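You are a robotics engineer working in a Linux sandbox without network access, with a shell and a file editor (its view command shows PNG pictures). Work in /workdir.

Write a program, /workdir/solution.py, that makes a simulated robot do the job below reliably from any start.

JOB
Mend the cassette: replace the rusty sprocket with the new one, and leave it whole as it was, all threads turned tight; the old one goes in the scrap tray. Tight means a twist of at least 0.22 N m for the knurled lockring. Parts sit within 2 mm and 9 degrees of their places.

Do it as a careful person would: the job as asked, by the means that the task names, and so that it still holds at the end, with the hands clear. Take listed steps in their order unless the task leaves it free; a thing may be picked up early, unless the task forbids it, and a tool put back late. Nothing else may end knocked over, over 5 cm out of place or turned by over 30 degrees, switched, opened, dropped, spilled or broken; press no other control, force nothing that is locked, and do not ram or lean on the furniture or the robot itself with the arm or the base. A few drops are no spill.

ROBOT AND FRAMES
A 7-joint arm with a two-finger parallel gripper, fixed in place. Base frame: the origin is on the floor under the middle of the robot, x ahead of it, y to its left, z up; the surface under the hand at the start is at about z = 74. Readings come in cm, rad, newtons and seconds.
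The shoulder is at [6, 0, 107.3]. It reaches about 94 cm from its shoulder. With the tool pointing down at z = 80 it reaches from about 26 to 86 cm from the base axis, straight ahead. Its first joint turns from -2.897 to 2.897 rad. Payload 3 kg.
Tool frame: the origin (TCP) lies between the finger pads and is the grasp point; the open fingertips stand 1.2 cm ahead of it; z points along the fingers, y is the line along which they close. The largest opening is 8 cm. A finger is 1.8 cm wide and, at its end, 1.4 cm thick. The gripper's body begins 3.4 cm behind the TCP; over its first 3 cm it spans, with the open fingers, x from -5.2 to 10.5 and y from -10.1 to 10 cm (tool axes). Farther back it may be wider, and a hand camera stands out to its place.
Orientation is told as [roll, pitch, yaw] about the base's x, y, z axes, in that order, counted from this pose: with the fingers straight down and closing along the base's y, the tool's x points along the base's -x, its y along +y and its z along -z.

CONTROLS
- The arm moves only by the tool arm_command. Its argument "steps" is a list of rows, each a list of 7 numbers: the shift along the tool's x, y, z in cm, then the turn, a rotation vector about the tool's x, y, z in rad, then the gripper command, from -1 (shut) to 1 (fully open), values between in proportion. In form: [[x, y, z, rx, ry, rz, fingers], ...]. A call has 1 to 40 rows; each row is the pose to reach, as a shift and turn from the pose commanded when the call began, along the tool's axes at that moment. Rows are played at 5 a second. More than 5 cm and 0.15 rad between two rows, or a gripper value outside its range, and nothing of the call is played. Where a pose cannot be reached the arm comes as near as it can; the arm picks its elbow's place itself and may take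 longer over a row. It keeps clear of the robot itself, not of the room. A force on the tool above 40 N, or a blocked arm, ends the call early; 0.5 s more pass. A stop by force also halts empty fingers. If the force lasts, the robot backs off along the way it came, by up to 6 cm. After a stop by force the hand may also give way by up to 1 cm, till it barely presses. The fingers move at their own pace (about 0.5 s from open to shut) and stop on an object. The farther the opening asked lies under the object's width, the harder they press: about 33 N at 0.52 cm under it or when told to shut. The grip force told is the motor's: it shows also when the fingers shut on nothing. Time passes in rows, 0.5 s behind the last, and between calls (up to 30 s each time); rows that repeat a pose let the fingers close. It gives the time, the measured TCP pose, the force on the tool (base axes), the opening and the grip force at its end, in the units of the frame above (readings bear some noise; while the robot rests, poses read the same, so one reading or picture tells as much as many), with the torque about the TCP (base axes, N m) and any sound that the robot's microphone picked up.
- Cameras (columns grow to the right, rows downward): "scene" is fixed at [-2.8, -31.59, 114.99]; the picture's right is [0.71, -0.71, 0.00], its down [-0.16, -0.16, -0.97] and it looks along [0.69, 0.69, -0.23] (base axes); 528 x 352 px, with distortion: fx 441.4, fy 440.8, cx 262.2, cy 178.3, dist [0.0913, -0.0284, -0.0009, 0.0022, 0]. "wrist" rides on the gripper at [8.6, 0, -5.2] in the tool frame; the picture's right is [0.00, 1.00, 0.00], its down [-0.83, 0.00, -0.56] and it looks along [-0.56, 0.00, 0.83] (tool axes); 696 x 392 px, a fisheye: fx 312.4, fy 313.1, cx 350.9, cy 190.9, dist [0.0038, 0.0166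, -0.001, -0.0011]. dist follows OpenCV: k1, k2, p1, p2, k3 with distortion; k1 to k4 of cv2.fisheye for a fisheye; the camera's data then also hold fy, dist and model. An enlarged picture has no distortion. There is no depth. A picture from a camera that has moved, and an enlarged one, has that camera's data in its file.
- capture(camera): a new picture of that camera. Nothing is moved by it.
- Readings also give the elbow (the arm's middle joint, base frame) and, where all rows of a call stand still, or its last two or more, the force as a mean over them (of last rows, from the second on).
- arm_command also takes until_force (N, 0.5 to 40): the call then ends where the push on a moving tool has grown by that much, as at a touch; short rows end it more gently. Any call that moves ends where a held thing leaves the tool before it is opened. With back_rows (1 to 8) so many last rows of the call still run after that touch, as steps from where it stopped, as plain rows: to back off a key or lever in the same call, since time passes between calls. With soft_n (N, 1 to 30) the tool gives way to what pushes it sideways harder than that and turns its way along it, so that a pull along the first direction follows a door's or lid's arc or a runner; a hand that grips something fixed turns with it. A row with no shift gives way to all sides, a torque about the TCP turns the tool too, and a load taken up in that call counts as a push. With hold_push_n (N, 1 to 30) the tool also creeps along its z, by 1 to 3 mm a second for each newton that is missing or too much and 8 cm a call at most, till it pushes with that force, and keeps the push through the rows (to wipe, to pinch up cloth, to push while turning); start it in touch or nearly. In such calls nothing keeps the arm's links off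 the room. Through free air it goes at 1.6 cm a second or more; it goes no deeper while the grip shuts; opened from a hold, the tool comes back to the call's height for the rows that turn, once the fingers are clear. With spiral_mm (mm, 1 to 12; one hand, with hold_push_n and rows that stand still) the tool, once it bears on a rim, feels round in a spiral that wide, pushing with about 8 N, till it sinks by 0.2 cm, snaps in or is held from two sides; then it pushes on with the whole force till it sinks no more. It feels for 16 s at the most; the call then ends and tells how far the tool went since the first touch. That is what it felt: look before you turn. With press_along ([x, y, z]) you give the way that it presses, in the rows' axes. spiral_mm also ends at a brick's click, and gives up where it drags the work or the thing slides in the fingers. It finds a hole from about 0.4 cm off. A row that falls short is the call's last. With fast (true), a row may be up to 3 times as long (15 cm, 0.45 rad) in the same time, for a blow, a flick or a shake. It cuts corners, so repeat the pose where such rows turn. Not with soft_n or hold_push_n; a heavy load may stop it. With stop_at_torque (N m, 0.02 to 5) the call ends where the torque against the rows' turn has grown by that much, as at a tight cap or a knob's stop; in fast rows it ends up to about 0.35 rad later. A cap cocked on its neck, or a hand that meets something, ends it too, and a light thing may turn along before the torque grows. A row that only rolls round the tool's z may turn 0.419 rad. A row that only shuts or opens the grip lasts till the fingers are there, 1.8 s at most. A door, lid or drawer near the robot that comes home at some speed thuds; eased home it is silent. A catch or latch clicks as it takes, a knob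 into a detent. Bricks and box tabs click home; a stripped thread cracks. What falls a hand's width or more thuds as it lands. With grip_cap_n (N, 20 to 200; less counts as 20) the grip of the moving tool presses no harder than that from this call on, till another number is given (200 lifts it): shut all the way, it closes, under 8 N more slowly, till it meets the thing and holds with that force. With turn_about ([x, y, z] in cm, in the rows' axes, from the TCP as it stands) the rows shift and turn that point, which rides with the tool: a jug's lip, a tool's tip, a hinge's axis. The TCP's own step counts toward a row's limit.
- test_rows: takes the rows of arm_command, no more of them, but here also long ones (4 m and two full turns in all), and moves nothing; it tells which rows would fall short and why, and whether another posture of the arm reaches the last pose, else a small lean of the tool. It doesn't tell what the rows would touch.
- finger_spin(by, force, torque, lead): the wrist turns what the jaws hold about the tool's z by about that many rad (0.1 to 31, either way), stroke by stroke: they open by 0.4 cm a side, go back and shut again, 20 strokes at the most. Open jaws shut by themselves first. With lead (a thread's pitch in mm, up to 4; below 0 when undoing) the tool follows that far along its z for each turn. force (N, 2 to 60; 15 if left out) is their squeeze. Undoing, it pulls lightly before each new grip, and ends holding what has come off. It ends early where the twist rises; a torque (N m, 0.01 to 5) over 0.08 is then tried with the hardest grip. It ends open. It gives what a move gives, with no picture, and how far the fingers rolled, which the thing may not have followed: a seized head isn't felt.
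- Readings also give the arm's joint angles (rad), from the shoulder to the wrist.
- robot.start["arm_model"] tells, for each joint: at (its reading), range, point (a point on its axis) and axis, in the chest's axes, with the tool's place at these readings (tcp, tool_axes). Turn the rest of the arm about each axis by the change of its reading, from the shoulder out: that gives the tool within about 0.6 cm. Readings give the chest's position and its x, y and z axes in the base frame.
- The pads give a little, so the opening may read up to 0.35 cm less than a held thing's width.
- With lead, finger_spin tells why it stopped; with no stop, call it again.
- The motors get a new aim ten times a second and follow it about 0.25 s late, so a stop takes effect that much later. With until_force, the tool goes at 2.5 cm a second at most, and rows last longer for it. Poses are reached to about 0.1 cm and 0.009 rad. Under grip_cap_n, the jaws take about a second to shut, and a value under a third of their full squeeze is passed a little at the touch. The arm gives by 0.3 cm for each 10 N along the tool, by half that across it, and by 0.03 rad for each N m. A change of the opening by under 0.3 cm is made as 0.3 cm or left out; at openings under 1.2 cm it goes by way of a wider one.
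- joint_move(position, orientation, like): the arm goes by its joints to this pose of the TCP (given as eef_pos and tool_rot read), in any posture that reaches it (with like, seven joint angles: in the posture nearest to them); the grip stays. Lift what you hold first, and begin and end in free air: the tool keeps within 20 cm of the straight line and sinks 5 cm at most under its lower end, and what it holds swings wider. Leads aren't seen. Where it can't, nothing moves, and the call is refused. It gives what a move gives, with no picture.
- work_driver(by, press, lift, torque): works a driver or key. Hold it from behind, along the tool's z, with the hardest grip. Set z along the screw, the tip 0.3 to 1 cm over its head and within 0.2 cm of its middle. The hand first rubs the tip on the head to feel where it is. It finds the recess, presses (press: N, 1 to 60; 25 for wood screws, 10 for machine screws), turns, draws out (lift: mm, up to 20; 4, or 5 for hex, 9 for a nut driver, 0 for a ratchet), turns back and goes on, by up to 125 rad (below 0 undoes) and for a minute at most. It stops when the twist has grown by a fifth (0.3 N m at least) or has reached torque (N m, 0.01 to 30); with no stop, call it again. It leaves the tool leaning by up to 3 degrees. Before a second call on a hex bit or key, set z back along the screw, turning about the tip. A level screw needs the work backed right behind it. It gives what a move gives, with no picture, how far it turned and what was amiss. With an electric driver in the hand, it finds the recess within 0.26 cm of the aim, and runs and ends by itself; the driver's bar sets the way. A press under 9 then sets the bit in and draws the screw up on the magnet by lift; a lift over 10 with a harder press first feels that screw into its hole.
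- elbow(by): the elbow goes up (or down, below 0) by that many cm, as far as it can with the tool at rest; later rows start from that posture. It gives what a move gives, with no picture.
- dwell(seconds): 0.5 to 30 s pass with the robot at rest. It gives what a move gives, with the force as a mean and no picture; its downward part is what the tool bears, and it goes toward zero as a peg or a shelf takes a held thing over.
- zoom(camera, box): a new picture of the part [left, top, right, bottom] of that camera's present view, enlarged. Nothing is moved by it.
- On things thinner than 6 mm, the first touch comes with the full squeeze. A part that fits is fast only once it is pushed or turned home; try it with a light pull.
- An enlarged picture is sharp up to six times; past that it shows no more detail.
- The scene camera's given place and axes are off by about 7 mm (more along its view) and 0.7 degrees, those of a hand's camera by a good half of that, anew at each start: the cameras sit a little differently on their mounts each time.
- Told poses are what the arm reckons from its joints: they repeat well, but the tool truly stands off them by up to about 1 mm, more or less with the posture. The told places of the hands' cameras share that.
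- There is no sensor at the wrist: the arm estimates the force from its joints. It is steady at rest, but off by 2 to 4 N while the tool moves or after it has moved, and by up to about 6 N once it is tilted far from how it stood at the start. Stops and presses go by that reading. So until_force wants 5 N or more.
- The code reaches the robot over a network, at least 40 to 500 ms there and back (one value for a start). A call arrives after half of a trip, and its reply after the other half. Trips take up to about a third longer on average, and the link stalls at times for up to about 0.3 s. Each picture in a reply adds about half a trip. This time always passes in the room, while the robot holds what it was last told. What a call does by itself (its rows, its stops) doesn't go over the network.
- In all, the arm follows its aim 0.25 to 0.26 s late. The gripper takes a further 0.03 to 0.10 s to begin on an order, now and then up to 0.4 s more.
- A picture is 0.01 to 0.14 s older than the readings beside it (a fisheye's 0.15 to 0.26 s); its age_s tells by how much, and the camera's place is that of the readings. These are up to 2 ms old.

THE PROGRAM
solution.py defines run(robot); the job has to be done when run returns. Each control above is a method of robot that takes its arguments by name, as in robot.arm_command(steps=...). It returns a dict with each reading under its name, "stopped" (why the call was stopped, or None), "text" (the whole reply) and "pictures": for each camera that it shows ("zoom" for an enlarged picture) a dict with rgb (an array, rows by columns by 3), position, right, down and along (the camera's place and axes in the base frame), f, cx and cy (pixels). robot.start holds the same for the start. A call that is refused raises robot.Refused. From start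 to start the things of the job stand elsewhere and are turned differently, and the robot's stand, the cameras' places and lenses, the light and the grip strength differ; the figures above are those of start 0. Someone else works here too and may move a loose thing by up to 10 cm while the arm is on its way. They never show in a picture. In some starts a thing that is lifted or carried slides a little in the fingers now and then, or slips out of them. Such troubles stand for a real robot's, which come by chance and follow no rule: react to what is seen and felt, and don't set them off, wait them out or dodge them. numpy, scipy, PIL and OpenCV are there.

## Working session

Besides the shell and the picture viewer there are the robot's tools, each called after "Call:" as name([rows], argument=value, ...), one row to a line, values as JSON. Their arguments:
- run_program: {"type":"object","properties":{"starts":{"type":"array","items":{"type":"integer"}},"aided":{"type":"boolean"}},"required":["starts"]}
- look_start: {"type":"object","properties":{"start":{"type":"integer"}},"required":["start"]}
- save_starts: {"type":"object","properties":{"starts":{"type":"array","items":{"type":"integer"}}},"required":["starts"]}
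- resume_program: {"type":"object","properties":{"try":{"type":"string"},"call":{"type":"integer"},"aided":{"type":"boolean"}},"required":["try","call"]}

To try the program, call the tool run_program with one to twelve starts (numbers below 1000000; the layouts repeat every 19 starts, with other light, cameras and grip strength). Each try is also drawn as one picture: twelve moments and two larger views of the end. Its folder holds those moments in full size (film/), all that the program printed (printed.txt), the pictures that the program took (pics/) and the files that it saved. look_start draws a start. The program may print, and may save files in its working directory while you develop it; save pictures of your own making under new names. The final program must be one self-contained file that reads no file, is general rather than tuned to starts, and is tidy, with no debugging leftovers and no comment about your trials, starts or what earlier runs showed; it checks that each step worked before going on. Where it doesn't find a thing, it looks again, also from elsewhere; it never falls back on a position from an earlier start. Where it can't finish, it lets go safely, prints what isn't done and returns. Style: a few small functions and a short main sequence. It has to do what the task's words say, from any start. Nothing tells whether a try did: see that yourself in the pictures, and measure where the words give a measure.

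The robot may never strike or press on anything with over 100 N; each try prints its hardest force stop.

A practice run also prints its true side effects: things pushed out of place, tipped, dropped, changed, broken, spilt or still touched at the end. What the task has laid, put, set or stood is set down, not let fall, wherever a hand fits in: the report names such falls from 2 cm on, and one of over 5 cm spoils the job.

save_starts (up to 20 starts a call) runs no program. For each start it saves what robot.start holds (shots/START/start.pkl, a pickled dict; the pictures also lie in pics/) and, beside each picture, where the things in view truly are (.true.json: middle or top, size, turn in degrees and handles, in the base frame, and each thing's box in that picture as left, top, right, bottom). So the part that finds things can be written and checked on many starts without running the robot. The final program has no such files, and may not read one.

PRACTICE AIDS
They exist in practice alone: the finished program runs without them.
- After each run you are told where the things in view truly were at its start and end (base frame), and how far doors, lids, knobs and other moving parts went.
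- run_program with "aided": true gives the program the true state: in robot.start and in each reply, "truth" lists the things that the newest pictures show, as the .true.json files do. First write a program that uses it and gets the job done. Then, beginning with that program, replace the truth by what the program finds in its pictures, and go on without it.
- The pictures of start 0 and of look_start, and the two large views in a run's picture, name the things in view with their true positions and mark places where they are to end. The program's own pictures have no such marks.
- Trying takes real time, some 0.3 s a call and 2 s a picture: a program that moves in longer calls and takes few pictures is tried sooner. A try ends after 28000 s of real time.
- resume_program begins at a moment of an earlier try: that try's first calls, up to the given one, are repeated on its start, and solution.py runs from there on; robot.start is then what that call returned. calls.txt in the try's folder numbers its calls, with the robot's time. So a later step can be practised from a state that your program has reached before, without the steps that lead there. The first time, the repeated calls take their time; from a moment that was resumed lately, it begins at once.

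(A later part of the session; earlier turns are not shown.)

```bash
cd /workdir/dev; cat p1_vision.py
```

```text
"""Replace the rusty sprocket of a cassette. Lengths are in cm, angles in rad."""
from dataclasses import dataclass, replace
from itertools import product

import cv2
import numpy as np
from scipy.ndimage import binary_closing, binary_fill_holes, binary_opening, gaussian_filter1d
from scipy.optimize import least_squares
from scipy.spatial.transform import Rotation as Rot

UP = np.array([0.0, 0.0, 1.0])
FLAT = np.array([1.0, 1.0, 0.0])
TURN = 2 * np.pi

# The robot
FINGERS_DOWN = Rot.from_rotvec([0, np.pi, 0])
FINGERTIP, FINGER_WIDTH = 1.2, 1.8
SHOULDER = np.array([6.0, 0.0, 107.3])
REACH = 77.5
TABLE_Z = 74.0
HAND_BOX = [-10.5, -10.1, 3.4], [5.2, 10.1, np.inf]
HAND_CORNERS = np.array([[-10.4, 0, 4], *product((-3.3, 3.3), (-10.1, 10.1), [3.4])])

# The work; heights count from the top of the tight lockring
RIM, NUT, VICE, RAILS, MAT, TABLE = -0.7, -0.5, -14.75, -15.55, -16.35, -17.75
SPACING, PLATE, RING_BORE, SPROCKET_BORE, COLLAR_RADIUS = 0.475, 0.2, 1.17, 1.645, 1.93
THREAD_PITCH_MM = 1.1
TRAY_FLOOR, TRAY_HEIGHT = 0.4, 2.8
HALF_SPLINE = TURN / 18

# Colours as hue and its spread in degrees, and the least saturation
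RED, RED_OR_RUST, YELLOW, GREEN, BLUE = (0, 14, 0.5), (8, 20, 0.4), (48, 14, 0.45), (157, 38, 0.15), (224, 25, 0.3)


class Retry(Exception):
    """A step went wrong in a way that another attempt may mend."""


def wrap(angle, period=TURN):
    return (angle + period / 2) % period - period / 2


def about_y(angle):
    return Rot.from_rotvec([0, angle, 0])


def about_z(angle):
    return Rot.from_rotvec(UP * angle)


def span(vector):
    return np.linalg.norm(np.asarray(vector)[..., :2], axis=-1)


@dataclass
class Pose:
    at: np.ndarray
    rot: Rot
    score: float = 0.0

    @property
    def yaw(self):
        return self.rot.as_euler("xyz")[2]

    @property
    def axis(self):
        return self.rot.apply(UP)

    @property
    def tilt(self):
        return np.arccos(np.clip(self.axis[2], -1, 1))

    @property
    def slope(self):
        """Of the y axis, along which the fingers close."""
        return abs(self.rot.apply([0, 1, 0])[2])

    def __add__(self, shift):
        return Pose(self.at + shift, self.rot)

    def __mul__(self, other):
        return Pose(self.apply(other.at), self.rot * other.rot)

    def inv(self):
        return Pose(-self.rot.inv().apply(self.at), self.rot.inv())

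    def apply(self, points):
        return self.at + points @ self.rot.as_matrix().T

    def raised(self, distance):
        return self + self.axis * distance

    def turned(self, angle):
        return Pose(self.at, self.rot * about_z(angle))


def upright(at, yaw=0.0):
    return Pose(at, about_z(yaw))


def ranked(poses):
    return sorted(poses, key=lambda pose: -pose.score)


# ---------------------------------------------------------------- outlines

@dataclass
class Outline:
    """Edge points and their normals, in the axes of a part's top face."""
    points: np.ndarray
    normals: np.ndarray
    walls: np.ndarray    # depth of a wall that looks like the top face, so that its foot makes the edge

    def __add__(self, other):
        return Outline(np.r_[self.points, other.points], np.r_[self.normals, other.normals],
                       np.r_[self.walls, other.walls])

    def __getitem__(self, kept):
        return Outline(self.points[kept], self.normals[kept], self.walls[kept])


def polar_outline(repeats, phases, radii, z=0.0, step=0.07, wall=0.0):
    """A closed curve of mirrored lobes, given by its radii over half a lobe (phases 0 to 0.5)."""
    a = np.linspace(0, TURN, 4000)
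    curve = np.interp(abs(wrap(a * repeats / TURN, 1)), phases, radii) * np.exp(1j * a)
    length = np.r_[0, np.cumsum(abs(np.diff(curve)))]
    s = np.arange(step / 2, length[-1] - 0.02, step)
    p = np.interp(s, length, curve)
    n = -1j * (np.interp(s + 0.02, length, curve) - np.interp(s - 0.02, length, curve))
    return Outline(np.c_[p.real, p.imag, 0 * s + z], np.c_[n.real, n.imag, 0 * s] / abs(n)[:, None], 0 * s + wall)


def circle(radius, z=0.0, wall=0.0):
    return polar_outline(1, [0, 0.5], [radius, radius], z, wall=wall)


HALF_LOBE = np.linspace(0, 0.5, 11)
TOOTH = np.array([.17, .17, .14, .07, -.075, -.222, -.293, -.338, -.367, -.385, -.39])
WORN_TOOTH = np.array([.165, .15, .06, -.08, -.215, -.28, -.328, -.355, -.375, -.385, -.39])
SPLINE = np.array([.11, .11, 0, 0])
FREEHUB = circle(1.495, RIM) + polar_outline(6, HALF_LOBE, 0.747 / np.cos((0.5 - HALF_LOBE) * TURN / 6), NUT)
HUB_SHAPE = np.vstack([circle(radius, z).points[::8] for radius, z in
                       ((1, 0.2), (4.5, -4.2), (3, -6), (2, -8), (3, -10.5), (3.5, -12.5))])


@dataclass(eq=False)
class Part:
    name: str
    teeth: int
    reddish: bool
    edge: Outline
    hole: Outline
    width: float
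    thickness: float           # of its rim
    collar: float              # how far its spacer or thread stands out under the rim
    seat: float                # height of its top face when it is in place
    bite: float                # how far the fingertips reach down its rim
    pose: Pose = None          # where it was last seen, left or lost
    mounted: bool = True
    flipped: bool = False

    @property
    def height(self):
        """From what it lies on to the top of its rim."""
        return self.thickness + self.collar * (not self.flipped)

    @property
    def rim(self):
        """A collar that points up hides the roots of the teeth."""
        return self.edge[span(self.edge.points) > COLLAR_RADIUS + 0.2] if self.flipped and self.teeth else self.edge

    @property
    def bore(self):
        return replace(self.hole, points=self.hole.points + UP * self.collar * self.flipped)

    @property
    def outline(self):
        """The edges that look the same from tooth to tooth."""
        return self.rim if self.teeth else self.rim + self.bore

    def grip(self, lean):
        """The tool's pose in the part's axes; a leaning fingertip's lower corner stays above the part's foot."""
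        corner = FINGER_WIDTH / 2 * np.sin(lean)
        depth = min(self.bite, self.height - 0.05 - abs(corner))
        return Pose(np.array([corner, 0, -depth]), about_y(-lean)).raised(FINGERTIP)

    def wall_grips(self):
        """The tool's poses with one finger in a sprocket's bore."""
        middle = (self.width / 2 + SPROCKET_BORE - 0.2) / 2
        return [self.grip(0) + [0, side * middle, 0] for side in (1, -1) if self.teeth]


def sprocket(teeth, name=None, rusty=False):
    pitch_radius = 0.635 / np.sin(np.pi / teeth)
    rim = polar_outline(teeth, HALF_LOBE, pitch_radius + (WORN_TOOTH if rusty else TOOTH), wall=PLATE * rusty)
    splines = polar_outline(9, [0, 0.31, 0.335, 0.5], SPROCKET_BORE + SPLINE, step=0.04, wall=SPACING * rusty)
    return Part(name or f"{teeth}-tooth sprocket", teeth, rusty, rim, splines, width=2 * pitch_radius + 0.18,
                thickness=PLATE, collar=SPACING - PLATE, seat=RIM - SPACING * (teeth - 11), bite=0.37)


def lockring():
    return Part("lockring", 0, True, circle(1.99, z=-0.07, wall=0.56), circle(RING_BORE), width=4.0,
                thickness=0.7, collar=0.45, seat=0.0, bite=0.55)


# ---------------------------------------------------------------- seeing

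SEEN = 0.56    # the least score of a part that is really there
ANY_HEIGHT, ANY_TILT = np.linspace(-2, 2, 9), (0, 0.27, 0.54)


class View:
    """A picture, with corrections of its camera's told place (shift and turn) and of its colour cast."""

    def __init__(self, picture, mount=np.zeros(6), cast=1):
        self.cam, self.mount = picture, mount
        self.rgb = (picture["rgb"] / cast).astype(np.float32)
        self.axes = np.array([picture["right"], picture["down"], picture["along"]])

    def project(self, points):
        cam = self.cam
        p = ((points - cam["position"]) @ self.axes.T - self.mount[:3]) @ Rot.from_rotvec(self.mount[3:]).as_matrix()
        r = span(p) + 1e-9
        if cam.get("model") == "fisheye":
            t = np.arctan2(r, p[..., 2])
            t = t * np.polyval([*cam["dist"][::-1], 1], np.minimum(t * t, 2))
        else:
            t = r / np.maximum(p[..., 2], 1e-3)
        return p[..., :2] * (t / r)[..., None] * [cam["f"], cam.get("fy", cam["f"])] + [cam["cx"], cam["cy"]]

    def onto(self, plane, points):
        """Where the lines of sight through the points meet the plane of this pose."""
        rays = points - self.cam["position"]
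        return points + rays * ((plane.at - points) @ plane.axis / (rays @ plane.axis))[..., None]

    def colours(self, points, border=cv2.BORDER_REPLICATE):
        uv = self.project(points).astype(np.float32)
        return cv2.remap(self.rgb, uv, None, cv2.INTER_LINEAR, borderMode=border)

    def place(self, outline, pose):
        points, normals = pose.apply(outline.points), pose.rot.apply(outline.normals)
        facing = np.sum(normals * (self.cam["position"] - points), axis=1) > 0
        return points - np.outer(facing * outline.walls, pose.axis), normals

    def edges(self, outline, pose, reach):
        """The sharpest edge within reach of each outline point: pixels, cm per pixel across it, strength."""
        points, normals = self.place(outline, pose)
        offsets, step = np.linspace(-1.4 * reach, 1.4 * reach, 41, retstep=True)
        shades = np.sqrt(self.colours(points[:, None] + offsets[:, None] * normals[:, None]))
        slope = np.linalg.norm(gaussian_filter1d(shades, max(1, 0.01 / step), axis=1, order=1), axis=2) / step
        best = np.argmax(slope * np.exp(-0.5 * (offsets / reach) ** 2), axis=1)
        uv = self.project(points)
        across = (self.project(points + 0.01 * np.cross(pose.axis, normals)) - uv)[:, ::-1] * [1, -1]
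        across *= 0.01 / np.sum(across * (self.project(points + 0.01 * normals) - uv), axis=1, keepdims=True)
        strength = slope[np.arange(len(best)), best]
        return self.project(points + offsets[best, None] * normals), across, strength / np.hypot(strength, 10)

    def misfit(self, outline, pose, edges):
        return np.sum((self.project(self.place(outline, pose)[0]) - edges[0]) * edges[1], axis=1)


def grid(centre, half, step):
    ticks = np.arange(-round(half / step), round(half / step) + 1) * step
    x, y = np.meshgrid(ticks, ticks)
    return centre + np.dstack([x, y, 0 * x])


def colour_cast(picture):
    """The tint of a picture that shows mostly grey things."""
    pixels = picture["rgb"][picture["rgb"].min(axis=2) > 40].astype(float)
    return np.median(pixels / pixels.mean(axis=1, keepdims=True), axis=0)


def coloured(view, points, colour):
    hue, spread, saturation = colour
    hsv = cv2.cvtColor(cv2.blur(view.colours(points, cv2.BORDER_CONSTANT), (2, 2)) / 255, cv2.COLOR_RGB2HSV)
    return (abs(wrap(hsv[..., 0] - hue, 360)) < spread) & (hsv[..., 1] > saturation) & (hsv[..., 2] > 0.1)


def match(view, outline, teeth, around, radius, step=0.07, known=()):
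    """Slide and turn the outline in the plane of the pose `around` to where edges agree with it best.
    Edges round the known places don't count."""
    size, depth = span(outline.points).max(), UP * outline.points[0, 2]
    plane = around.apply(grid(depth, radius + size, step))
    shades = cv2.GaussianBlur(np.sqrt(view.colours(plane)), (0, 0), 0.8)
    slope = cv2.Sobel(shades, -1, 1, 0, scale=1 / 8) + 1j * cv2.Sobel(shades, -1, 0, 1, scale=1 / 8)
    field = (slope ** 2).sum(2) / ((abs(slope) ** 2).sum(2) + 0.05)
    for point in known:
        field *= span(plane - view.onto(around, point)) > 3.4
    field = np.dstack([field.real, field.imag]).astype(np.float32)
    k, best = int(np.ceil(size / step)), Pose(around.at, around.rot, -1)
    places = plane[k:-k, k:-k] - depth
    for yaw in np.arange(-5, 5) * TURN / teeth / 10 if teeth else [0]:
        cells = np.rint(about_z(yaw).apply(outline.points) / step).astype(int) + k
        twice = 2 * (np.arctan2(outline.normals[:, 1], outline.normals[:, 0]) + yaw)
        stamp = np.zeros((2 * k + 1, 2 * k + 1, 2), np.float32)
        np.add.at(stamp, (cells[:, 1], cells[:, 0]), np.c_[np.cos(twice), np.sin(twice)] / len(twice))
        _, score, _, (col, row) = cv2.minMaxLoc(cv2.matchTemplate(field, stamp, cv2.TM_CCORR))
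        if score > best.score:
            best = Pose(places[row, col], around.rot * about_z(yaw), score)
    return best


def near_side_match(view, part, pose):
    """How well the teeth on the camera's side, which nothing on top hides, agree with just this pose."""
    near = span(pose.apply(part.rim.points) - view.cam["position"]) < span(pose.at - view.cam["position"]) - 1.5
    return match(view, part.rim[near], 0, pose, 0.1, 0.035).score


def refine(view, outline, pose, reaches=(0.2, 0.14, 0.1, 0.06, 0.04), free=(1, 1, 1, 1, 1, 1)):
    """Fit the pose (x, y, z and turns about them, as far as free) to the edges; its weaker sectors give the score."""
    def moved(q):
        return Pose(pose.at + (q * free)[:3], Rot.from_rotvec((q * free)[3:]) * pose.rot)

    for reach in reaches:
        edges = view.edges(outline, pose, reach)
        fit = least_squares(lambda q: np.r_[view.misfit(outline, moved(q), edges) * edges[2], 0.05 * q],
                            np.zeros(6), loss="cauchy", f_scale=reach / 4, max_nfev=8)
        pose = moved(fit.x)
    sectors = [sector.mean() for sector in np.array_split(agreement(view, outline, pose), 8)]
    return replace(pose, score=np.mean(sorted(sectors)[:5]))


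def agreement(view, outline, pose):
    """How well each point of the outline lies on a sharp edge, from 0 to 1."""
    edges = view.edges(outline, pose, 0.08)
    return edges[2] * np.exp(-(view.misfit(outline, pose, edges) / 0.035) ** 4)


def likeness(view, part, pose):
    return agreement(view, part.rim + part.bore, pose).mean()


def locate(view, part, guess, radius, heights=(-0.3, 0, 0.3), tilts=(0,)):
    """The part's pose near the guess; the splines tell which tooth is which."""
    best, free = replace(guess, score=0), (1, 1, 1, 1, 1, part.teeth > 0)
    for tilt in tilts:
        ways = np.linspace(0, TURN, int(1 + 20 * tilt), endpoint=False)
        planes = [Pose(guess.at + UP * height, about_z(way) * about_y(tilt) * about_z(-way) * guess.rot)
                  for way, height in product(ways, heights)]
        for start in ranked(match(view, part.outline, part.teeth, plane, radius) for plane in planes)[:3]:
            best = ranked([best, refine(view, part.outline, start, free=free)])[0]
        if best.score > 0.65:
            break
    best.score *= (coloured(view, best.apply(circle(1.85).points)[None], RED_OR_RUST).mean() > 0.3) == part.reddish
    if not part.teeth:
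        return best
    nearest = best.turned(wrap(best.yaw - guess.yaw, TURN / part.teeth) + guess.yaw - best.yaw)
    choices = [nearest.turned(k * TURN / part.teeth) for k in range(part.teeth)]
    keyed = max(choices, key=lambda p: agreement(view, part.bore, p).mean() + 0.1 * (p is choices[0]))
    return replace(refine(view, part.rim + part.bore, keyed, (0.08, 0.05, 0.04)), score=best.score)


def recognise(view, part, guess):
    """The part's pose near the guess, noting which face is up; None if it isn't there."""
    fits, best = [], replace(guess, score=0)
    for look in (replace(part, flipped=False), replace(part, flipped=True)):
        best = locate(view, look, best, 0.8) if best.score > 0.65 else locate(view, look, guess, 3, ANY_HEIGHT, ANY_TILT)
        fits.append((look, best))
    look, pose = max(fits, key=lambda fit: likeness(view, *fit))
    if pose.score < SEEN:
        return None
    part.flipped = look.flipped
    return pose


def mount_from(views, poses, top):
    """The hand camera's correction, and the lockring's middle, from several views of its bore."""
    bore = circle(RING_BORE)
    edges = [view.edges(bore, pose, 0.05) for view, pose in zip(views, poses)]

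    def misfits(q):
        centre = np.r_[q[6:], top]
        return np.concatenate([View(v.cam, q[:6]).misfit(bore, Pose(centre, about_z(p.yaw)), e) * e[2]
                               for v, p, e in zip(views, poses, edges)] + [0.1 * q[:3], 8 * q[3:6]])

    fit = least_squares(misfits, np.r_[np.zeros(6), poses[0].at[:2]])
    fit = least_squares(misfits, fit.x, loss="cauchy", f_scale=0.03)
    return fit.x[:6], np.r_[fit.x[6:], top], np.median(abs(fit.fun))


def blobs(mask, points, least_area, step):
    """The mask's patches, largest first, as (middle, (long side, short side), direction of the long side)."""
    found = []
    for contour in cv2.findContours(mask.astype(np.uint8), cv2.RETR_EXTERNAL, cv2.CHAIN_APPROX_NONE)[0]:
        (col, row), sides, degrees = cv2.minAreaRect(contour)
        if cv2.contourArea(contour) * step ** 2 >= least_area:
            direction = np.radians(degrees + 90 * (sides[1] > sides[0]))
            found.append((points[0, 0] + [col * step, row * step, 0], np.sort(sides)[::-1] * step, direction))
    return sorted(found, key=lambda blob: -blob[1].prod())


def spot_lockring(view):
    """A red patch at the lockring's height that stands over the blue vice, or None."""
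    points = grid(np.array([50, 0, TABLE_Z - TABLE]), 80, 0.2)
    blue = points[coloured(view, points + UP * VICE, BLUE)]
    for middle, sides, _ in blobs(coloured(view, points, RED), points, 5, 0.2):
        if sides[0] < 10 and np.sum(span(blue - middle) < 8) * 0.2 ** 2 > 20:
            return middle
    return None


def spot_tray(view, hub):
    """The middle of the yellow tray and the direction of its long side, or None."""
    points = grid(hub + UP * MAT, 50, 0.1)
    foot, brim = (binary_fill_holes(binary_closing(coloured(view, points + UP * height, YELLOW), iterations=3))
                  for height in (0, TRAY_HEIGHT))
    yellow = binary_opening(foot & brim, iterations=7)
    for middle, sides, direction in blobs(yellow, points, 40, 0.1):
        return Pose(middle, about_z(direction), float(np.allclose(sides, [12, 9], atol=1)))
    return None


def clearance(hand, hub):
    """The least gap between the hand's body, on its way in along its axis, and the hub or the mat."""
    points = hand.inv().apply(hub + HUB_SHAPE)
    gap = np.linalg.norm(points - np.clip(points, *HAND_BOX), axis=1).min()
    return min(gap, hand.apply(HAND_CORNERS)[:, 2].min() - hub[2] - MAT)


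def finger_clutter(view, part, pose, hand):
    """The share of the ground under the open fingers that is not bare mat."""
    beside = part.width / 2 - abs((hand.inv() * pose).at[1]) + np.linspace(0.3, 3.1, 15)
    x, y = np.meshgrid(np.linspace(-1.2, 1.2, 13), np.r_[-beside[::-1], beside])
    points = hand.apply(np.dstack([x, y, 0 * x - FINGERTIP]))
    radii = span(pose.inv().apply(view.onto(pose, points)))
    return np.mean(~coloured(view, points, GREEN)[(radii > part.width / 2 + 0.15) | (radii < RING_BORE)])


def spot_free_mat(view, part, yaw, hub):
    """The places in reach where the part and the opening fingers have bare green mat under them."""
    points, nearby = grid(hub + UP * MAT, 45, 0.2), grid(np.zeros(3), 6, 0.2) @ about_z(yaw).as_matrix()
    green = cv2.medianBlur(coloured(view, points, GREEN).astype(np.uint8), 3)
    fingers = (abs(nearby[..., 0]) < 1.5) & (abs(nearby[..., 1]) < part.width / 2 + 2.6)
    free = cv2.erode(green, (fingers | (span(nearby) < part.width / 2 + 0.9)).astype(np.uint8)) > 0
    return points[free & (span(points - SHOULDER) < REACH - 0.5)]


def spot_bare_table(view, near):
    """The place near the point that lies farthest from any edge, if the hand has room there; else None."""
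    points = grid(near, 25, 0.2)
    shades = cv2.GaussianBlur(np.sqrt(view.colours(points, cv2.BORDER_CONSTANT)), (0, 0), 1)
    smooth = cv2.morphologyEx(shades, cv2.MORPH_GRADIENT, np.ones((5, 5))).max(axis=2) < 1.5
    bare = (smooth & (shades.max(axis=2) > 3) & ~coloured(view, points, GREEN)).astype(np.uint8)
    room = 0.2 * cv2.distanceTransform(bare, cv2.DIST_L2, 5) * (span(points - near) < 12)
    return points.reshape(-1, 3)[room.argmax()] if room.max() > 8 else None
```

```bash
cd /workdir/dev; cat p2_arm.py p3_job.py
```

```text
# ---------------------------------------------------------------- moving

def heading(pose):
    """The tool's yaw, counted so that the wrist's stop lies where the count wraps round."""
    return wrap(pose.yaw - np.pi / 2) + np.pi / 2


def within_reach(point):
    out = (point - SHOULDER) * FLAT
    return point - out * max(0, 1 - (REACH - 1) / span(out))


class Arm:
    """Moves the tool to poses in the base frame (upright means fingers down) and takes the pictures."""

    def __init__(self, robot):
        self.robot, self.state = robot, robot.start
        self.jaws = 8.0
        self.mount = np.zeros(6)
        self.cast = colour_cast(robot.start["pictures"]["wrist"])
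        self.last_look = robot.start["pictures"]["wrist"], self.pose

    @property
    def pose(self):
        return Pose(np.array(self.state["eef_pos"]), Rot.from_euler("xyz", self.state["tool_rot"]))

    def can_turn_to(self, pose):
        low, high = self.robot.start["arm_model"]["range"][6]
        return low + 0.2 < self.state["joint angles"][6] + heading(self.pose) - heading(pose) < high - 0.2

    def holds(self, width):
        return self.jaws == 0 and -0.55 < self.state["opening"] - width < 0.15

    def play(self, shifts, turns, **options):
        """Play rows of shifts and turns given in base axes. True if something stopped them."""
        into_tool = (self.pose.rot * FINGERS_DOWN).inv()
        rows = np.c_[into_tool.apply(shifts), into_tool.apply(turns), np.full(len(shifts), self.jaws / 4 - 1)]
        self.state = self.robot.arm_command(steps=rows.tolist(), **options)
        return self.state["stopped"] is not None

    def move(self, goal, step=3.0, rest=0, **options):
        """Go straight to the pose. True if the tool got there."""
        here = self.pose
        shift, turn = goal.at - here.at, (goal.rot * here.rot.inv()).as_rotvec()
        if abs(heading(goal) - heading(here)) > 3:
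            halfway = upright(here.at + shift / 2, (heading(goal) + heading(here)) / 2)
            return self.move(halfway, step, **options) and self.move(goal, step, rest, **options)
        count = int(min(max(np.linalg.norm(shift) / step, np.linalg.norm(turn) / 0.14) + 1, 40 - rest))
        share = np.minimum(np.arange(1, count + rest + 1) / count, 1)[:, None]
        stopped = self.play(share * shift, share * turn, **options)
        return not stopped and np.linalg.norm(goal.at - self.pose.at) < 1

    def settle(self, goal, within):
        """Take out the last millimetres of error, unless something holds the tool off."""
        for _ in range(4):
            if within < abs(goal.at - self.pose.at).max() and np.linalg.norm(self.state["wrist_force"]) < 6:
                self.move(goal)

    def lower(self, goal, force=6, step=0.1):
        """Go down gently. True if the tool met something on the way."""
        return not self.move(goal, step, until_force=force)

    def wiggle(self, radius, twist):
        """Circle and twist a little under a light push."""
        t = np.linspace(0, 1, 17)[1:, None]
        swell = np.minimum(1, 4 * np.minimum(t, 1 - t))
        self.play(radius * swell * np.c_[np.cos(2 * TURN * t), np.sin(2 * TURN * t), 0 * t],
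                  twist * swell * np.sin(3 * TURN * t) * UP, hold_push_n=5)

    def drag(self, shift):
        """Move sideways with a light grip, pressing down."""
        down = (self.pose.rot * FINGERS_DOWN).inv().apply(-UP)
        self.play(np.linspace(shift / 10, shift, 10), np.zeros((10, 3)),
                  hold_push_n=8, press_along=down.tolist(), grip_cap_n=20)

    def set_jaws(self, opening):
        self.jaws = min(opening, 8.0)
        self.play(np.zeros((2, 3)), np.zeros((2, 3)), grip_cap_n=200)

    def spin(self, by, **options):
        """Screw down, or below 0 undo, what lies between the fingers. Gives why that stopped."""
        self.state = self.robot.finger_spin(by=by, lead=float(np.copysign(THREAD_PITCH_MM, by)), force=40, **options)
        self.jaws = 0 if self.state["gripper_force"] > 5 else self.state["opening"]
        return self.state["stopped"] or ""

    def look(self):
        self.last_look = self.robot.capture(camera="wrist")["pictures"]["wrist"], self.pose
        return View(self.last_look[0], self.mount, self.cast)

    def look_at(self, point, half):
        """An enlarged picture of everything within `half` of the point."""
        picture, then = self.last_look
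        uv = View(picture, self.mount).project((then * self.pose.inv()).apply(point + circle(half).points))
        size = np.array(picture["rgb"].shape[1::-1])
        low = np.clip(uv.min(0) - 5, 0, size - 40)
        box = [int(v) for v in (*low, *np.clip(uv.max(0) + 5, low + 40, size))]
        return View(self.robot.zoom(camera="wrist", box=box)["pictures"]["zoom"], self.mount, self.cast)


# ---------------------------------------------------------------- the job

CARRY, INSPECT = 4.0, 7.0     # heights of the tool over the lockring's place
GAP = 0.25                    # between a lined-up part and the freehub's rim
TWIST = 0.4                   # N m
STATIONS = np.array([[-12, 0, CARRY], [-8, -24, CARRY], [-10, 22, CARRY], [-30, 0, CARRY]])
BEFORE_TRAY = np.array([-8.0, 0, 0])
LEANS = np.radians([0, 5, 10, 15, 20, 25, 30, -10, -20])
ATTEMPTS = 12


class Job:
    def __init__(self, robot, parts):
        self.arm, self.parts = Arm(robot), parts
        self.hub = None           # the top of the tight lockring, turned like the axle's nut
        self.stack_yaw = None     # how the sprockets are turned on the hub
        self.grasp = None         # the held part's pose in the tool's axes
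        self.bad_grips = []       # tool poses at which a grip has failed
        self.close_view = None    # the newest picture of a lying part

    def level(self, point, height):
        return point * FLAT + UP * (self.hub.at[2] + height)

    def seat(self, part):
        return upright(self.level(self.hub.at, part.seat), self.stack_yaw if part.teeth else 0)

    def on_hub(self, pose):
        return span(pose.at - self.hub.at) < 3 and pose.at[2] > self.hub.at[2] - 5

    def holds(self, part):
        return self.grasp is not None and self.arm.holds(part.width - 2 * abs(self.grasp.at[1]))

    def go(self, goal, **options):
        if not self.arm.move(goal, **options):
            raise Retry(self.arm.state["stopped"] or "the hand did not get where it was sent")

    def over(self, pose):
        """The pose at carrying height from which the tool goes in; near the cassette, that is along the fingers."""
        if span(pose.at - self.hub.at) < 18:
            return pose.raised((self.hub.at[2] + CARRY - pose.at[2]) / pose.axis[2])
        return upright(self.level(pose.at, CARRY), pose.yaw)

    def travel(self, goal):
        """Draw back to a height that clears the cassette, cross over and go in carefully."""
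        here, low = self.arm.pose, self.hub.at[2] + CARRY - 2.5
        change = goal.inv() * here
        if span(change.at) > 0.5 or change.rot.magnitude() > 0.05:
            for end in (here, goal):
                if end.at[2] < low:
                    self.go(self.over(end))
        if goal.at[2] < low:
            self.go(goal, step=0.5, rest=2, until_force=12)
        else:
            self.go(goal, rest=2)

    def touch(self, expected, opening):
        """The height at which the fingertips, going down near the expected pose, meet something."""
        start = expected + UP * (FINGERTIP + 0.7)
        self.go(start, step=1)
        self.arm.set_jaws(opening)
        if not self.arm.lower(start + UP * -1.8, force=5, step=0.08):
            raise Retry("the fingertips met nothing")
        height = self.arm.pose.at[2] - FINGERTIP
        self.go(Pose(self.level(start.at, CARRY), start.rot), step=1)
        return height

    # -- measuring the hub

    def find_hub(self):
        arm = self.arm
        views = (View(picture) for picture in reversed(arm.robot.start["pictures"].values()))
        middle = next((m for m in map(spot_lockring, views) if m is not None), None)
        for bearing in (0.5, 0, -0.5, 1):
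            if middle is None:
                self.go(upright(SHOULDER + about_z(bearing).apply([45, 0, 12]), bearing), rest=2)
                middle = spot_lockring(arm.look())
        if middle is not None:
            self.go(upright(middle + [-8, 0, 16]), rest=2)
            middle = spot_lockring(arm.look())
        if middle is None:
            raise Retry("the lockring is not in sight")
        self.hub = upright(middle)

    def measure_hub(self, ring):
        """Look at the lockring from all round and touch it: that gives its place and the camera's."""
        self.find_hub()
        views, poses = [], []
        for *offset, yaw in ((-2, 0, 11, 0), (-5, 6, 7, 0), (0, -6, 7, 0), (0, 0, 9, 1.4),
                             (0, 0, 9, 2.8), (0, 0, 3, 2.8), (0, 0, 3, 1.4), (0, 0, 3, 0)):
            self.go(upright(self.hub.at + offset, yaw), rest=2)
            views.append(self.arm.look_at(self.hub.at, 3.5))
            poses.append(locate(views[-1], ring, self.hub, 2.5, (0, -0.5, 0.5, -1, 1)))
            self.hub.at = self.level(poses[0].at, 0)
        top = self.touch(upright(mount_from(views, poses, self.hub.at[2])[1]), opening=2.0)
        self.arm.mount, self.hub.at, misfit = mount_from(views, poses, top)
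        if misfit > 0.03:
            raise Retry("the views of the lockring disagree")

    def see_hub(self):
        """Measure the open hub again, since the vice has some play in its cleats."""
        view = self.arm.look_at(self.level(self.hub.at, RIM), 2.6)
        fits = [refine(view, FREEHUB, self.hub.turned(0.21 * k), free=(1, 1, 0, 0, 0, 1)) for k in range(-2, 3)]
        pose = max(fits, key=lambda p: p.score)
        if pose.score > 0.45:
            self.hub = pose
        return pose

    def read_splines(self, top_sprocket):
        pose = self.see_lying(top_sprocket, upright(self.level(self.hub.at, top_sprocket.seat)))
        if pose is None:
            raise Retry("the top sprocket is not in sight")
        self.stack_yaw = pose.yaw

    # -- finding parts

    def see_lying(self, part, guess):
        """Look closely for the part near the guess, then from right above. Gives its pose or None."""
        hand = self.hand_for(part, guess)
        above = [upright(within_reach(self.level(guess.at + about_z(yaw).apply([7, 0, 0]), INSPECT)), yaw)
                 for yaw in (0, 2.2)]
        for viewpoint in [hand.raised(6.5), *above] if hand else above:
            self.travel(viewpoint)
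            self.close_view = self.arm.look_at(guess.at, part.width / 2 + 4.5)
            pose = recognise(self.close_view, part, guess)
            if pose:
                return pose
        return None

    def guesses(self, part):
        """Where the part was left, then whatever looks like it from one station after the other."""
        others = [other for other in self.parts if other is not part and not other.mounted and other.pose]
        known = [other.pose.at for other in others if other.teeth == part.teeth]
        if part.pose:
            yield part.pose
        for least in (0.48, 0.3, 0.24):
            for station in self.hub.at + STATIONS:
                self.travel(upright(within_reach(station)))
                view = self.arm.look()
                planes = [upright(self.level(station + [10, 0, 0], floor + part.height), self.stack_yaw or 0)
                          for floor in (VICE, RAILS, MAT, TABLE)]
                best = ranked(match(view, part.outline, part.teeth, plane, 24, 0.1, known) for plane in planes)[0]
                if best.score > least and span(best.at - SHOULDER) < REACH + 3:
                    known.append(best.at)
                    yield best
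            known += [other.pose.at for other in others]
        yield upright(self.level(self.hub.at, part.seat / 2))

    def find(self, part):
        for guess in self.guesses(part):
            pose = self.see_lying(part, guess)
            if pose:
                part.pose = pose
                return pose
        raise Retry(f"the {part.name} is not in sight")

    def find_tray(self):
        """Stop in front of the scrap tray. Gives the middle of its floor, with y along its long side."""
        for aim in self.hub.at + STATIONS[[1, 0, 2, 3]]:
            for _ in range(3):
                self.travel(upright(within_reach(self.level(aim + BEFORE_TRAY, INSPECT))))
                tray = spot_tray(self.arm.look(), self.hub.at)
                if tray is None:
                    break
                if tray.score and span(tray.at - aim) < 2:
                    return upright(tray.at + UP * TRAY_FLOOR, wrap(tray.yaw - np.pi / 2 - 0.8, np.pi) + 0.8)
                aim = tray.at
        raise Retry("the scrap tray is not in sight")

    def see_held(self, part):
        """Measure how the part sits in the fingers now; it has to be level, centred and face up."""
        guess = self.arm.pose * self.grasp
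        pose = recognise(self.arm.look_at(guess.at, part.width / 2 + 1), part, guess)
        if pose and self.holds(part):
            self.grasp = self.arm.pose.inv() * pose
            if self.grasp.tilt < 0.15 and span(self.grasp.at) < 1 and not part.flipped:
                return self.grasp
        raise Retry(f"the {part.name} does not sit well in the fingers")

    # -- handling parts

    def hand_for(self, part, pose, view=None):
        """The tool's pose for taking the part across its rim; askew, or by its wall, where room is short."""
        def cost(hand):
            grasp = hand.inv() * pose
            clutter = finger_clutter(view, part, pose, hand) if view and lying else 0
            home = hand.turned(self.stack_yaw - pose.yaw if part.teeth and lying else 0)
            failures = sum(span(hand.at - bad.at) < 1.5 and abs(wrap(hand.yaw - bad.yaw, np.pi)) < 0.5
                           for bad in self.bad_grips)
            return (abs(heading(hand) - 0.02) + 3 * hand.tilt + 3 * (not self.arm.can_turn_to(home))
                    + 12 * grasp.tilt + 6 * (abs(grasp.at[1]) > 1) + 50 * max(0, hand.slope - 0.05)
                    + 18 * np.sqrt(clutter) + 8 * failures)

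        lying = not self.on_hub(pose)
        turns = [pose.turned(k * HALF_SPLINE) for k in range(18)]
        hands = [turn * grip for turn, grip in product(turns, part.wall_grips()) if lying]
        if lying and pose.tilt > 0.1:
            turns += [upright(turn.at - UP * turn.slope * part.width / 2, turn.yaw) for turn in turns]
        hands += [turn * part.grip(lean) for turn, lean in product(turns, LEANS)]
        return min((hand for hand in hands if hand.tilt < 0.7 and (hand.inv() * pose).tilt < 0.55
                    and self.arm.can_turn_to(hand) and clearance(hand, self.hub.at) > 0.7), key=cost, default=None)

    def grip(self, part, pose, hand=None):
        hand = hand or self.hand_for(part, pose, self.close_view)
        if hand is None:
            raise Retry(f"the hand has no room at the {part.name}")
        self.bad_grips.append(hand)
        self.grasp = hand.inv() * pose
        self.arm.jaws = part.width - 2 * abs(self.grasp.at[1]) + 0.9
        self.travel(hand.raised(1.5))
        if part.flipped and not self.on_hub(pose):
            self.arm.lower(hand.raised(-0.3), force=5)
        elif not self.arm.lower(hand, force=8, step=0.3) and self.arm.pose.at[2] < hand.at[2] + 0.2:
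            self.arm.settle(hand, 0.06)
        if self.arm.pose.at[2] > hand.at[2] + 0.2:
            raise Retry(f"the fingers met something beside the {part.name}")
        self.arm.set_jaws(0)
        if not self.holds(part):
            part.pose, part.mounted = pose, False
            self.release()
            raise Retry(f"the fingers missed the {part.name}")
        return self.bad_grips.pop()

    def take(self, part, face_up=False):
        """Take the part off the hub or up from where it lies."""
        if part.mounted:
            self.travel(upright(self.level(self.hub.at, INSPECT)))
            if part.teeth:
                self.see_hub()
        pose = self.seat(part) if part.mounted else self.find(part)
        if part.flipped and face_up:
            pose = self.turn_over(part)
        hand = self.grip(part, pose)
        if part.teeth and np.linalg.norm(pose.at - self.seat(part).at) < 0.25:
            self.lift_alone(part)
        elif not part.teeth and not part.flipped and span(hand.at - self.hub.at) < 0.3:
            self.unscrew(part, hand.at)
        part.mounted = False
        if not self.draw_off():
            raise Retry(f"the {part.name} does not come off the hub")

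    def lift_alone(self, part):
        """Lift the sprocket a little along the splines. If the next one clings to it, put both back."""
        hand = self.arm.pose
        for below in (other for other in self.parts if other.mounted and other.teeth == part.teeth + 1):
            self.go(hand.raised(0.6), step=0.25, rest=2, until_force=25)
            view = self.arm.look_at(self.seat(part).at, below.width / 2 + 1)
            stayed, risen = (near_side_match(view, below, self.seat(below).raised(lift)) for lift in (0, 0.6))
            if risen > max(stayed, 0.2):
                self.arm.lower(hand)
                raise Retry(f"the {below.name} comes along with it")

    def unscrew(self, ring, grip_point):
        for _ in range(6):
            self.arm.spin(-10)
            if self.holds(ring):
                return
            if self.arm.jaws == 0 or self.arm.lower(upright(grip_point, self.arm.pose.yaw), force=10):
                break
        raise Retry("the lockring does not come off")

    def draw_off(self):
        """Rise slowly as long as the hand is down on the hub. True once it is clear."""
        here = self.arm.pose
        if self.on_hub(here) and here.at[2] < self.hub.at[2] + 1.8:
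            return self.arm.move(Pose(self.level(here.at, 2.0), here.rot), step=0.25, until_force=25)
        return True

    def release(self):
        self.arm.set_jaws(self.arm.state["opening"] + 0.7 * (self.arm.jaws == 0))
        self.arm.move(self.arm.pose.raised(3), step=1)

    def set_down(self, part, place, wall=0.0):
        """Bring the held part in, low over any wall, lower it till it bears on the place, and let go."""
        hand = place + (UP * part.height - place.rot.apply(self.grasp.at))
        near = hand.raised(1 + part.width / 2 * np.sin(self.grasp.tilt))
        if wall:
            self.travel(near.raised(wall) + BEFORE_TRAY)
            self.go(near.raised(wall), step=1)
        self.travel(near)
        if not self.arm.lower(hand.raised(-0.8), force=5):
            raise Retry(f"nothing bears the {part.name}")
        part.pose = upright(place.at + UP * part.height, (hand * self.grasp).yaw)
        self.release()

    def turn_over(self, part):
        """On the bare table, stand the part on its edge and drag it till it tips over. Gives its new pose."""
        self.take(part)
        self.set_down(part, self.bare_table())
        pose = self.find(part)
        if not part.flipped:
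            return pose
        pose = upright(pose.at, np.pi / 2 + wrap(pose.yaw - np.pi / 2, HALF_SPLINE))
        hand = self.grip(part, pose, pose * part.grip(-0.82))
        on_edge = Pose(pose.at, pose.rot * about_y(-1.39)) * self.grasp.inv()
        for lifted in (hand, on_edge):
            self.go(lifted + UP * (part.width / 2 + 0.8), step=1)
        self.arm.lower(on_edge + UP * (part.width / 2 - 1.5), force=5)
        self.arm.drag(pose.rot.apply([-1.7, 0, 0]))
        part.pose = pose * upright(np.array([-3, 0, 0]))
        self.release()
        return self.find(part)

    def bare_table(self):
        station = self.hub.at + STATIONS[3]
        for side in (0, 15, -15):
            self.travel(upright(station + [0, side, 0], np.pi / 2))
            place = spot_bare_table(self.arm.look(), self.level(self.arm.pose.at, TABLE))
            if place is not None:
                return upright(place, np.pi / 2)
        raise Retry("there is no free place on the table")

    def free_spot(self, part, near, radius, yaws):
        """Look at the mat from over a point. Gives the free place there that is nearest to the robot, or None."""
        self.travel(upright(self.level(near, CARRY), yaws[0]))
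        view = self.arm.look()
        for yaw in yaws:
            places = spot_free_mat(view, part, yaw, self.hub.at)
            places = places[span(places - near) < radius]
            for place in places[np.argsort(span(places - SHOULDER))]:
                if clearance(upright(place + UP * FINGERTIP, yaw), self.hub.at) > 2:
                    return upright(place, yaw)
        return None

    def park(self, part):
        for station in self.hub.at + STATIONS:
            place = self.free_spot(part, within_reach(station), 20, (0, np.pi / 2))
            place = place and self.free_spot(part, place.at, 3, (place.yaw,))
            if place:
                return self.set_down(part, place)
        return self.set_down(part, self.bare_table())

    def empty_hand(self, part):
        """After a mishap: lay the part down if it is still held, else note where it went and draw back."""
        if self.holds(part) and not part.mounted and self.draw_off():
            return self.park(part)
        here = self.arm.pose
        if self.arm.jaws == 0 and not (part.mounted and self.holds(part)):
            height = part.seat / 2 if self.on_hub(here) else MAT + part.height
            part.pose, part.mounted = upright(self.level(here.at, height), (here * self.grasp).yaw), False
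        return self.release()

    def withdraw(self):
        """Let go of anything still held, once it bears on something, and raise the hand."""
        if self.arm.jaws == 0 and self.arm.state["opening"] > 0.3:
            self.arm.lower(self.arm.pose + UP * -25, force=8, step=0.5)
        self.release()
        self.arm.move(self.arm.pose + UP * 5)

    # -- the steps

    def lay_aside(self, part):
        self.take(part)
        self.park(part)

    def in_tray(self, part):
        guess = self.find_tray() + UP * part.height
        self.travel(self.over(guess))
        return recognise(self.arm.look_at(guess.at, 7), part, guess) is not None

    def scrap(self, part):
        if part.mounted or not self.in_tray(part):
            self.take(part)
            self.set_down(part, self.find_tray(), wall=TRAY_HEIGHT - TRAY_FLOOR)
            if not self.in_tray(part):
                raise Retry(f"the {part.name} is not in the tray")

    def hand_over_hub(self, part):
        """The tool's pose that holds the part just over the rim, as near to its old turn as the wrist allows."""
        yaw = self.stack_yaw if part.teeth else (self.arm.pose * self.grasp).yaw
        goal = upright(self.level(self.hub.at, RIM + GAP + part.height), yaw)
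        hands = [goal.turned(2 * HALF_SPLINE * k) * self.grasp.inv() for k in (0, 1, -1, 2, -2)]
        return next(filter(self.arm.can_turn_to, hands), hands[0])

    def line_up(self, part):
        self.travel(upright(self.level(self.hub.at, INSPECT), self.hand_over_hub(part).yaw))
        self.see_hub()
        self.see_held(part)
        self.go(self.hand_over_hub(part), step=1, rest=2)
        self.see_held(part)
        hand = self.hand_over_hub(part)
        self.arm.settle(hand, 0.035)
        return hand

    def slide_on(self, part):
        self.take(part, face_up=True)
        hand = self.line_up(part)
        seated = hand + UP * (part.seat - part.height - RIM - GAP)
        for radius in (0, 0.08, 0.12, 0.16):
            if radius:
                self.arm.wiggle(radius, 0.04)
            self.arm.lower(Pose(self.arm.pose.at * FLAT + UP * (seated.at[2] - 0.4), hand.rot))
            if not self.holds(part):
                raise Retry(f"the {part.name} has left the fingers")
            if self.arm.pose.at[2] < seated.at[2] + 0.2:
                return self.press_home(part, hand.yaw)
        raise Retry(f"the {part.name} does not slide on")

    def press_home(self, part, yaw):
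        self.arm.set_jaws(part.width + 0.5)
        part.pose = self.seat(part)
        if abs(self.touch(upright(part.pose.at, yaw), opening=4.1) - part.pose.at[2]) > 0.15:
            raise Retry(f"the {part.name} is not in its seat")
        part.mounted = True

    def screw_on(self, ring):
        self.take(ring, face_up=True)
        if not self.arm.lower(self.line_up(ring) + UP * -1.0) or not self.holds(ring):
            raise Retry("the lockring does not meet its thread")
        ring.mounted = True
        if not any("torque" in self.arm.spin(30, torque=TWIST) for _ in range(4)):
            raise Retry("the lockring does not get tight")
        if abs(self.touch(upright(self.hub.at, self.arm.pose.yaw), opening=2.0) - self.hub.at[2]) > 0.15:
            raise Retry("the lockring is not down in its seat")

    def attempt(self, step, part):
        """Do the step, afresh after each mishap. True if it got done."""
        for attempt in range(ATTEMPTS + 1):
            try:
                if attempt:
                    self.empty_hand(part)
                if attempt < ATTEMPTS:
                    step(part)
                    return True
            except (Retry, self.arm.robot.Refused) as mishap:
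                print(f"{step.__name__}, {part.name}: {mishap}")
        return False


def run(robot):
    ring, stack = lockring(), [sprocket(teeth) for teeth in range(11, 16)]
    rusty, new = sprocket(16, "rusty sprocket", rusty=True), sprocket(16, "new sprocket")
    new.mounted = False
    job = Job(robot, [ring, *stack, rusty, new])
    steps = [(job.measure_hub, ring), (job.lay_aside, ring), (job.read_splines, stack[0]),
             *[(job.lay_aside, part) for part in stack], (job.scrap, rusty),
             *[(job.slide_on, part) for part in [new, *reversed(stack)]], (job.screw_on, ring), (job.scrap, rusty)]
    while steps and job.attempt(*steps[0]):
        steps.pop(0)
    job.withdraw()
    for step, part in steps:
        print(f"Not done: {step.__name__}, {part.name}")
```

```bash
cd /workdir/dev; cat t16.py data.py p9_log.py ed.py
```

```text
exec(open('data.py').read())
def one(run):
    cv2.setNumThreads(1); T=[];Fa=[]
    for n,cur,p,s,v in looks(run):
        if s<.42 or (run=='032_start14' and 248<n<256): continue
        v=v(); part=mk(cur); kind='held' if p.at[2]>91.7 else 'lie'
        r=locate(v,part,p,.5,(0,),(0,)); T.append((kind,cur,n,r.score,match(v,part.outline,0,r,0,0.035).score))
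        if cur!='loc' and n%3==0:
            w=sprocket(part.teeth+(1 if n%2 and part.teeth<16 or part.teeth==11 else -1),rusty=cur=='rus'); r=locate(v,w,p,2,ANY_HEIGHT,(0,.27)); Fa.append((kind,cur,n,r.score,match(v,w.outline,0,r,0,0.035).score))
    return T,Fa
R=Pool(2).map(one,sys.argv[1:]); T=sum((r[0] for r in R),[]); Fa=sum((r[1] for r in R),[])
for kind in('held','lie'):
  for ring in (0,1):
    a=sorted((round(t[3],2),round(t[4],2)) for t in T if t[0]==kind and (t[1]=='loc')==ring); print(kind,ring,len(a),*[f'{x:.2f}/{y:.2f}' for x,y in a[:14]],'minmatch',min(y for x,y in a))
print('false',len(Fa),*[f'{t[3]:.2f}/{t[4]:.2f}' for t in sorted(Fa,key=lambda t:-t[3]-t[4])[:14]])
exec(open('/workdir/dev/off.py').read())
from multiprocessing import Pool
def pz(l):
    m=re.search(r'<(\[.*?\]) y(\S+) t(\S+) s([-\d.]+)',l); return upright(np.array(eval(m[1])),np.radians(float(m[2]))),float(m[4])
def mk(c): return lockring() if c=='loc' else sprocket(16,c,c=='rus') if c in('rus','new') else sprocket(int(c[:2]))
def cast_of(run):
    f=glob.glob(f'/workdir/runs/{run}/pics/000_wrist.png')
    return colour_cast({'rgb':cv2.imread(f[0])[...,::-1]}) if f else 1
def looks(run):
    m=mount(run)[0]; seen=set(); cast=cast_of(run); cur=None
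    for l in open(f'/workdir/runs/{run}/log.txt'):
        mm=re.match(r'\s*\d+\s+[\d.]+ (lay_aside|scrap|slide_on|screw_on|measure_hub|read_splines) (\S\S\S)',l)
        if mm: cur=mm[2] if mm[1]!='measure_hub' else None
        if 'locate ->' in l and cur:
            n=int(l.split()[0]); p,s=pz(l)
            if n in seen: continue
            seen.add(n); yield n,cur,p,s,(lambda n=n: View(shot(run,n),m,cast))


# ======== development logging
import time as _time
def _f(v):
    if isinstance(v, Pose): return f'<{np.round(v.at,2).tolist()} y{np.degrees(v.yaw):.1f} t{np.degrees(v.tilt):.1f} s{v.score:.2f}>'
    if isinstance(v, Part): return v.name
    if isinstance(v, (np.ndarray, float)): return str(np.round(v, 5 if np.size(v) == 6 else 3).tolist())
    if isinstance(v, (tuple, list)): return '(' + ', '.join(map(_f, v)) + ')'
    if isinstance(v, (str, int, bool, np.bool_)) or v is None: return str(v)
    return getattr(v, '__name__', '.')
_D = [0]; _N = [0, 0.0]
def _p(s): print(f'{_N[0]:4d} {_N[1]:6.1f} ' + ' ' * _D[0] + s)
def _trace(f, enter):
    def g(*a, **k):
        if enter: _p(f'{f.__name__} ' + ' '.join(_f(x) for x in a[1:]))
        _D[0] += 1
        try: r = f(*a, **k)
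        except Retry as e:
            if not hasattr(e, 'told'): e.told = 1; _p(f'!! {type(e).__name__} in {f.__name__}: {e}')
            raise
        finally: _D[0] -= 1
        if r is not None and f.__name__ != 'see_lying': _p(f'{f.__name__} -> {_f(r)}')
        return r
    g.__name__ = f.__name__
    return g
for _n, _v in list(vars(Job).items()):
    if callable(_v) and not isinstance(_v, staticmethod) and _n not in ('__init__', 'free_spot', 'level', 'go', 'travel', 'seat', 'guesses', 'hand_for', 'hand_over_hub', 'attempt', 'draw_off', 'release', 'take', 'find', 'line_up', 'press_home', 'on_hub', 'holds', 'over'):
        setattr(Job, _n, _trace(_v, _n not in ('see_held', 'see_hub', 'touch', 'recognise')))
for _n in ('mount_from', 'spot_lockring', 'spot_tray', 'recognise'):
    if _n in globals(): globals()[_n] = _trace(globals()[_n], False)
_m = match
def match(view, o, t, around, radius, *a):
    r = _m(view, o, t, around, radius, *a)
    if radius > 10 or radius < 0.3: _p('match -> ' + _f(r))
    return r
_l = locate
def locate(view, part, *a):
    r = _l(view, part, *a); _p(f'locate -> {_f(r)} {part.name[:3]} {"flipped" * part.flipped} like {likeness(view, part, r):.2f}')
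    return r
class _Rob:
    def __init__(s, r): s.r = r; s.start = r.start; s.Refused = r.Refused; s.seen = {}
    def __getattr__(s, n):
        def call(**k):
            o = getattr(s.r, n)(**k); _N[0] += 1; _N[1] = o.get('time_s', _N[1])
            if 'eef_pos' in o and n not in ('capture', 'zoom'):
                extra = [l.split('; the commanded')[0] for l in o['text'].split('\n') if not l.startswith(('chest', 'elbow', 'joint', 'time', 'eef', 'tool_rot', 'wrist', 'torque', 'opening', 'gripper', 'mean'))]
                _p(f"   . {n if n != 'arm_command' else len(k['steps'])} {({a: b for a, b in k.items() if a not in ('steps', 'grip_cap_n', 'press_along')}) or ''} {o['eef_pos']} {o['tool_rot']} F{o['wrist_force']} Tz{o['torque'][2]} op{o['opening']} g{o['gripper_force']} {' | '.join(extra)}")
            for t in o.get('truth', []) if n in ('capture', 'zoom') else []:
                key = (t.get('centre'), t.get('yaw'), t.get('tilt')); old = s.seen.get(t['name'])
                if 'centre' in t and 'board' not in t['name'] and (old is None or abs(np.subtract(key[0], old[0])).max() > .15 or abs((key[1] or 0) - (old[1] or 0)) > 1.5 or abs((key[2] or 0) - (old[2] or 0)) > 1.5): s.seen[t['name']] = key; _p(f"   # {t['name']} {key}")
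            return o
        return call
_run = run
def run(robot):
    import sys, traceback
    out, sys.stdout = sys.stdout, open('log.txt', 'w', buffering=1)
    try: _run(_Rob(robot))
    except BaseException: traceback.print_exc(file=sys.stdout); print('CRASH', traceback.format_exc()[-300:], file=out)
    finally: sys.stdout.close(); sys.stdout = out
    print(''.join(l[:150].rstrip() + '\n' for l in open('log.txt') if not l[:4].strip().isdigit())[:500], _N)
class F:
    def __init__(s,n): s.n='/workdir/dev/'+n; s.s=open(s.n).read()
    def rep(s,a,b):
        assert s.s.count(a)==1,(a,s.s.count(a)); s.s=s.s.replace(a,b); open(s.n,'w').write(s.s)
    def cut(s,a,b,t):
        i=s.s.index(a); j=s.s.index(b,i) if b else len(s.s); s.s=s.s[:i]+t+s.s[j:]; open(s.n,'w').write(s.s)
V,A,J,G=F('p1_vision.py'),F('p2_arm.py'),F('p3_job.py'),F('p9_log.py')
```

```bash
cd /workdir/dev; sed -i 's/r,0,0.035)/r,0.07,0.035)/g' t16.py; time timeout 550 python3 t16.py 032_start{38,59,12,13,14,15} 2>&1 | tail -12
```

```text
held 0 83 0.33/0.12 0.39/0.09 0.42/0.40 0.43/0.44 0.45/0.50 0.46/0.37 0.46/0.39 0.47/0.36 0.47/0.41 0.48/0.42 0.70/0.52 0.72/0.56 0.72/0.57 0.72/0.64 minmatch 0.09
held 1 12 0.63/0.64 0.63/0.68 0.63/0.69 0.64/0.67 0.65/0.64 0.65/0.70 0.65/0.70 0.67/0.66 0.68/0.66 0.69/0.63 0.69/0.64 0.69/0.67 minmatch 0.63
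lie 0 76 0.33/0.36 0.34/0.33 0.35/0.35 0.35/0.36 0.40/0.38 0.68/0.57 0.69/0.57 0.74/0.58 0.75/0.60 0.76/0.58 0.76/0.60 0.76/0.62 0.84/0.81 0.84/0.95 minmatch 0.33
lie 1 6 0.81/0.86 0.82/0.86 0.83/0.86 0.83/0.87 0.85/0.85 0.85/0.86 minmatch 0.85
false 52 0.44/0.56 0.59/0.40 0.46/0.51 0.39/0.56 0.45/0.50 0.39/0.53 0.37/0.55 0.43/0.48 0.41/0.51 0.46/0.44 0.46/0.43 0.45/0.44 0.41/0.48 0.42/0.46
real	1m7.456s
user	2m4.892s
sys	0m0.449s
```

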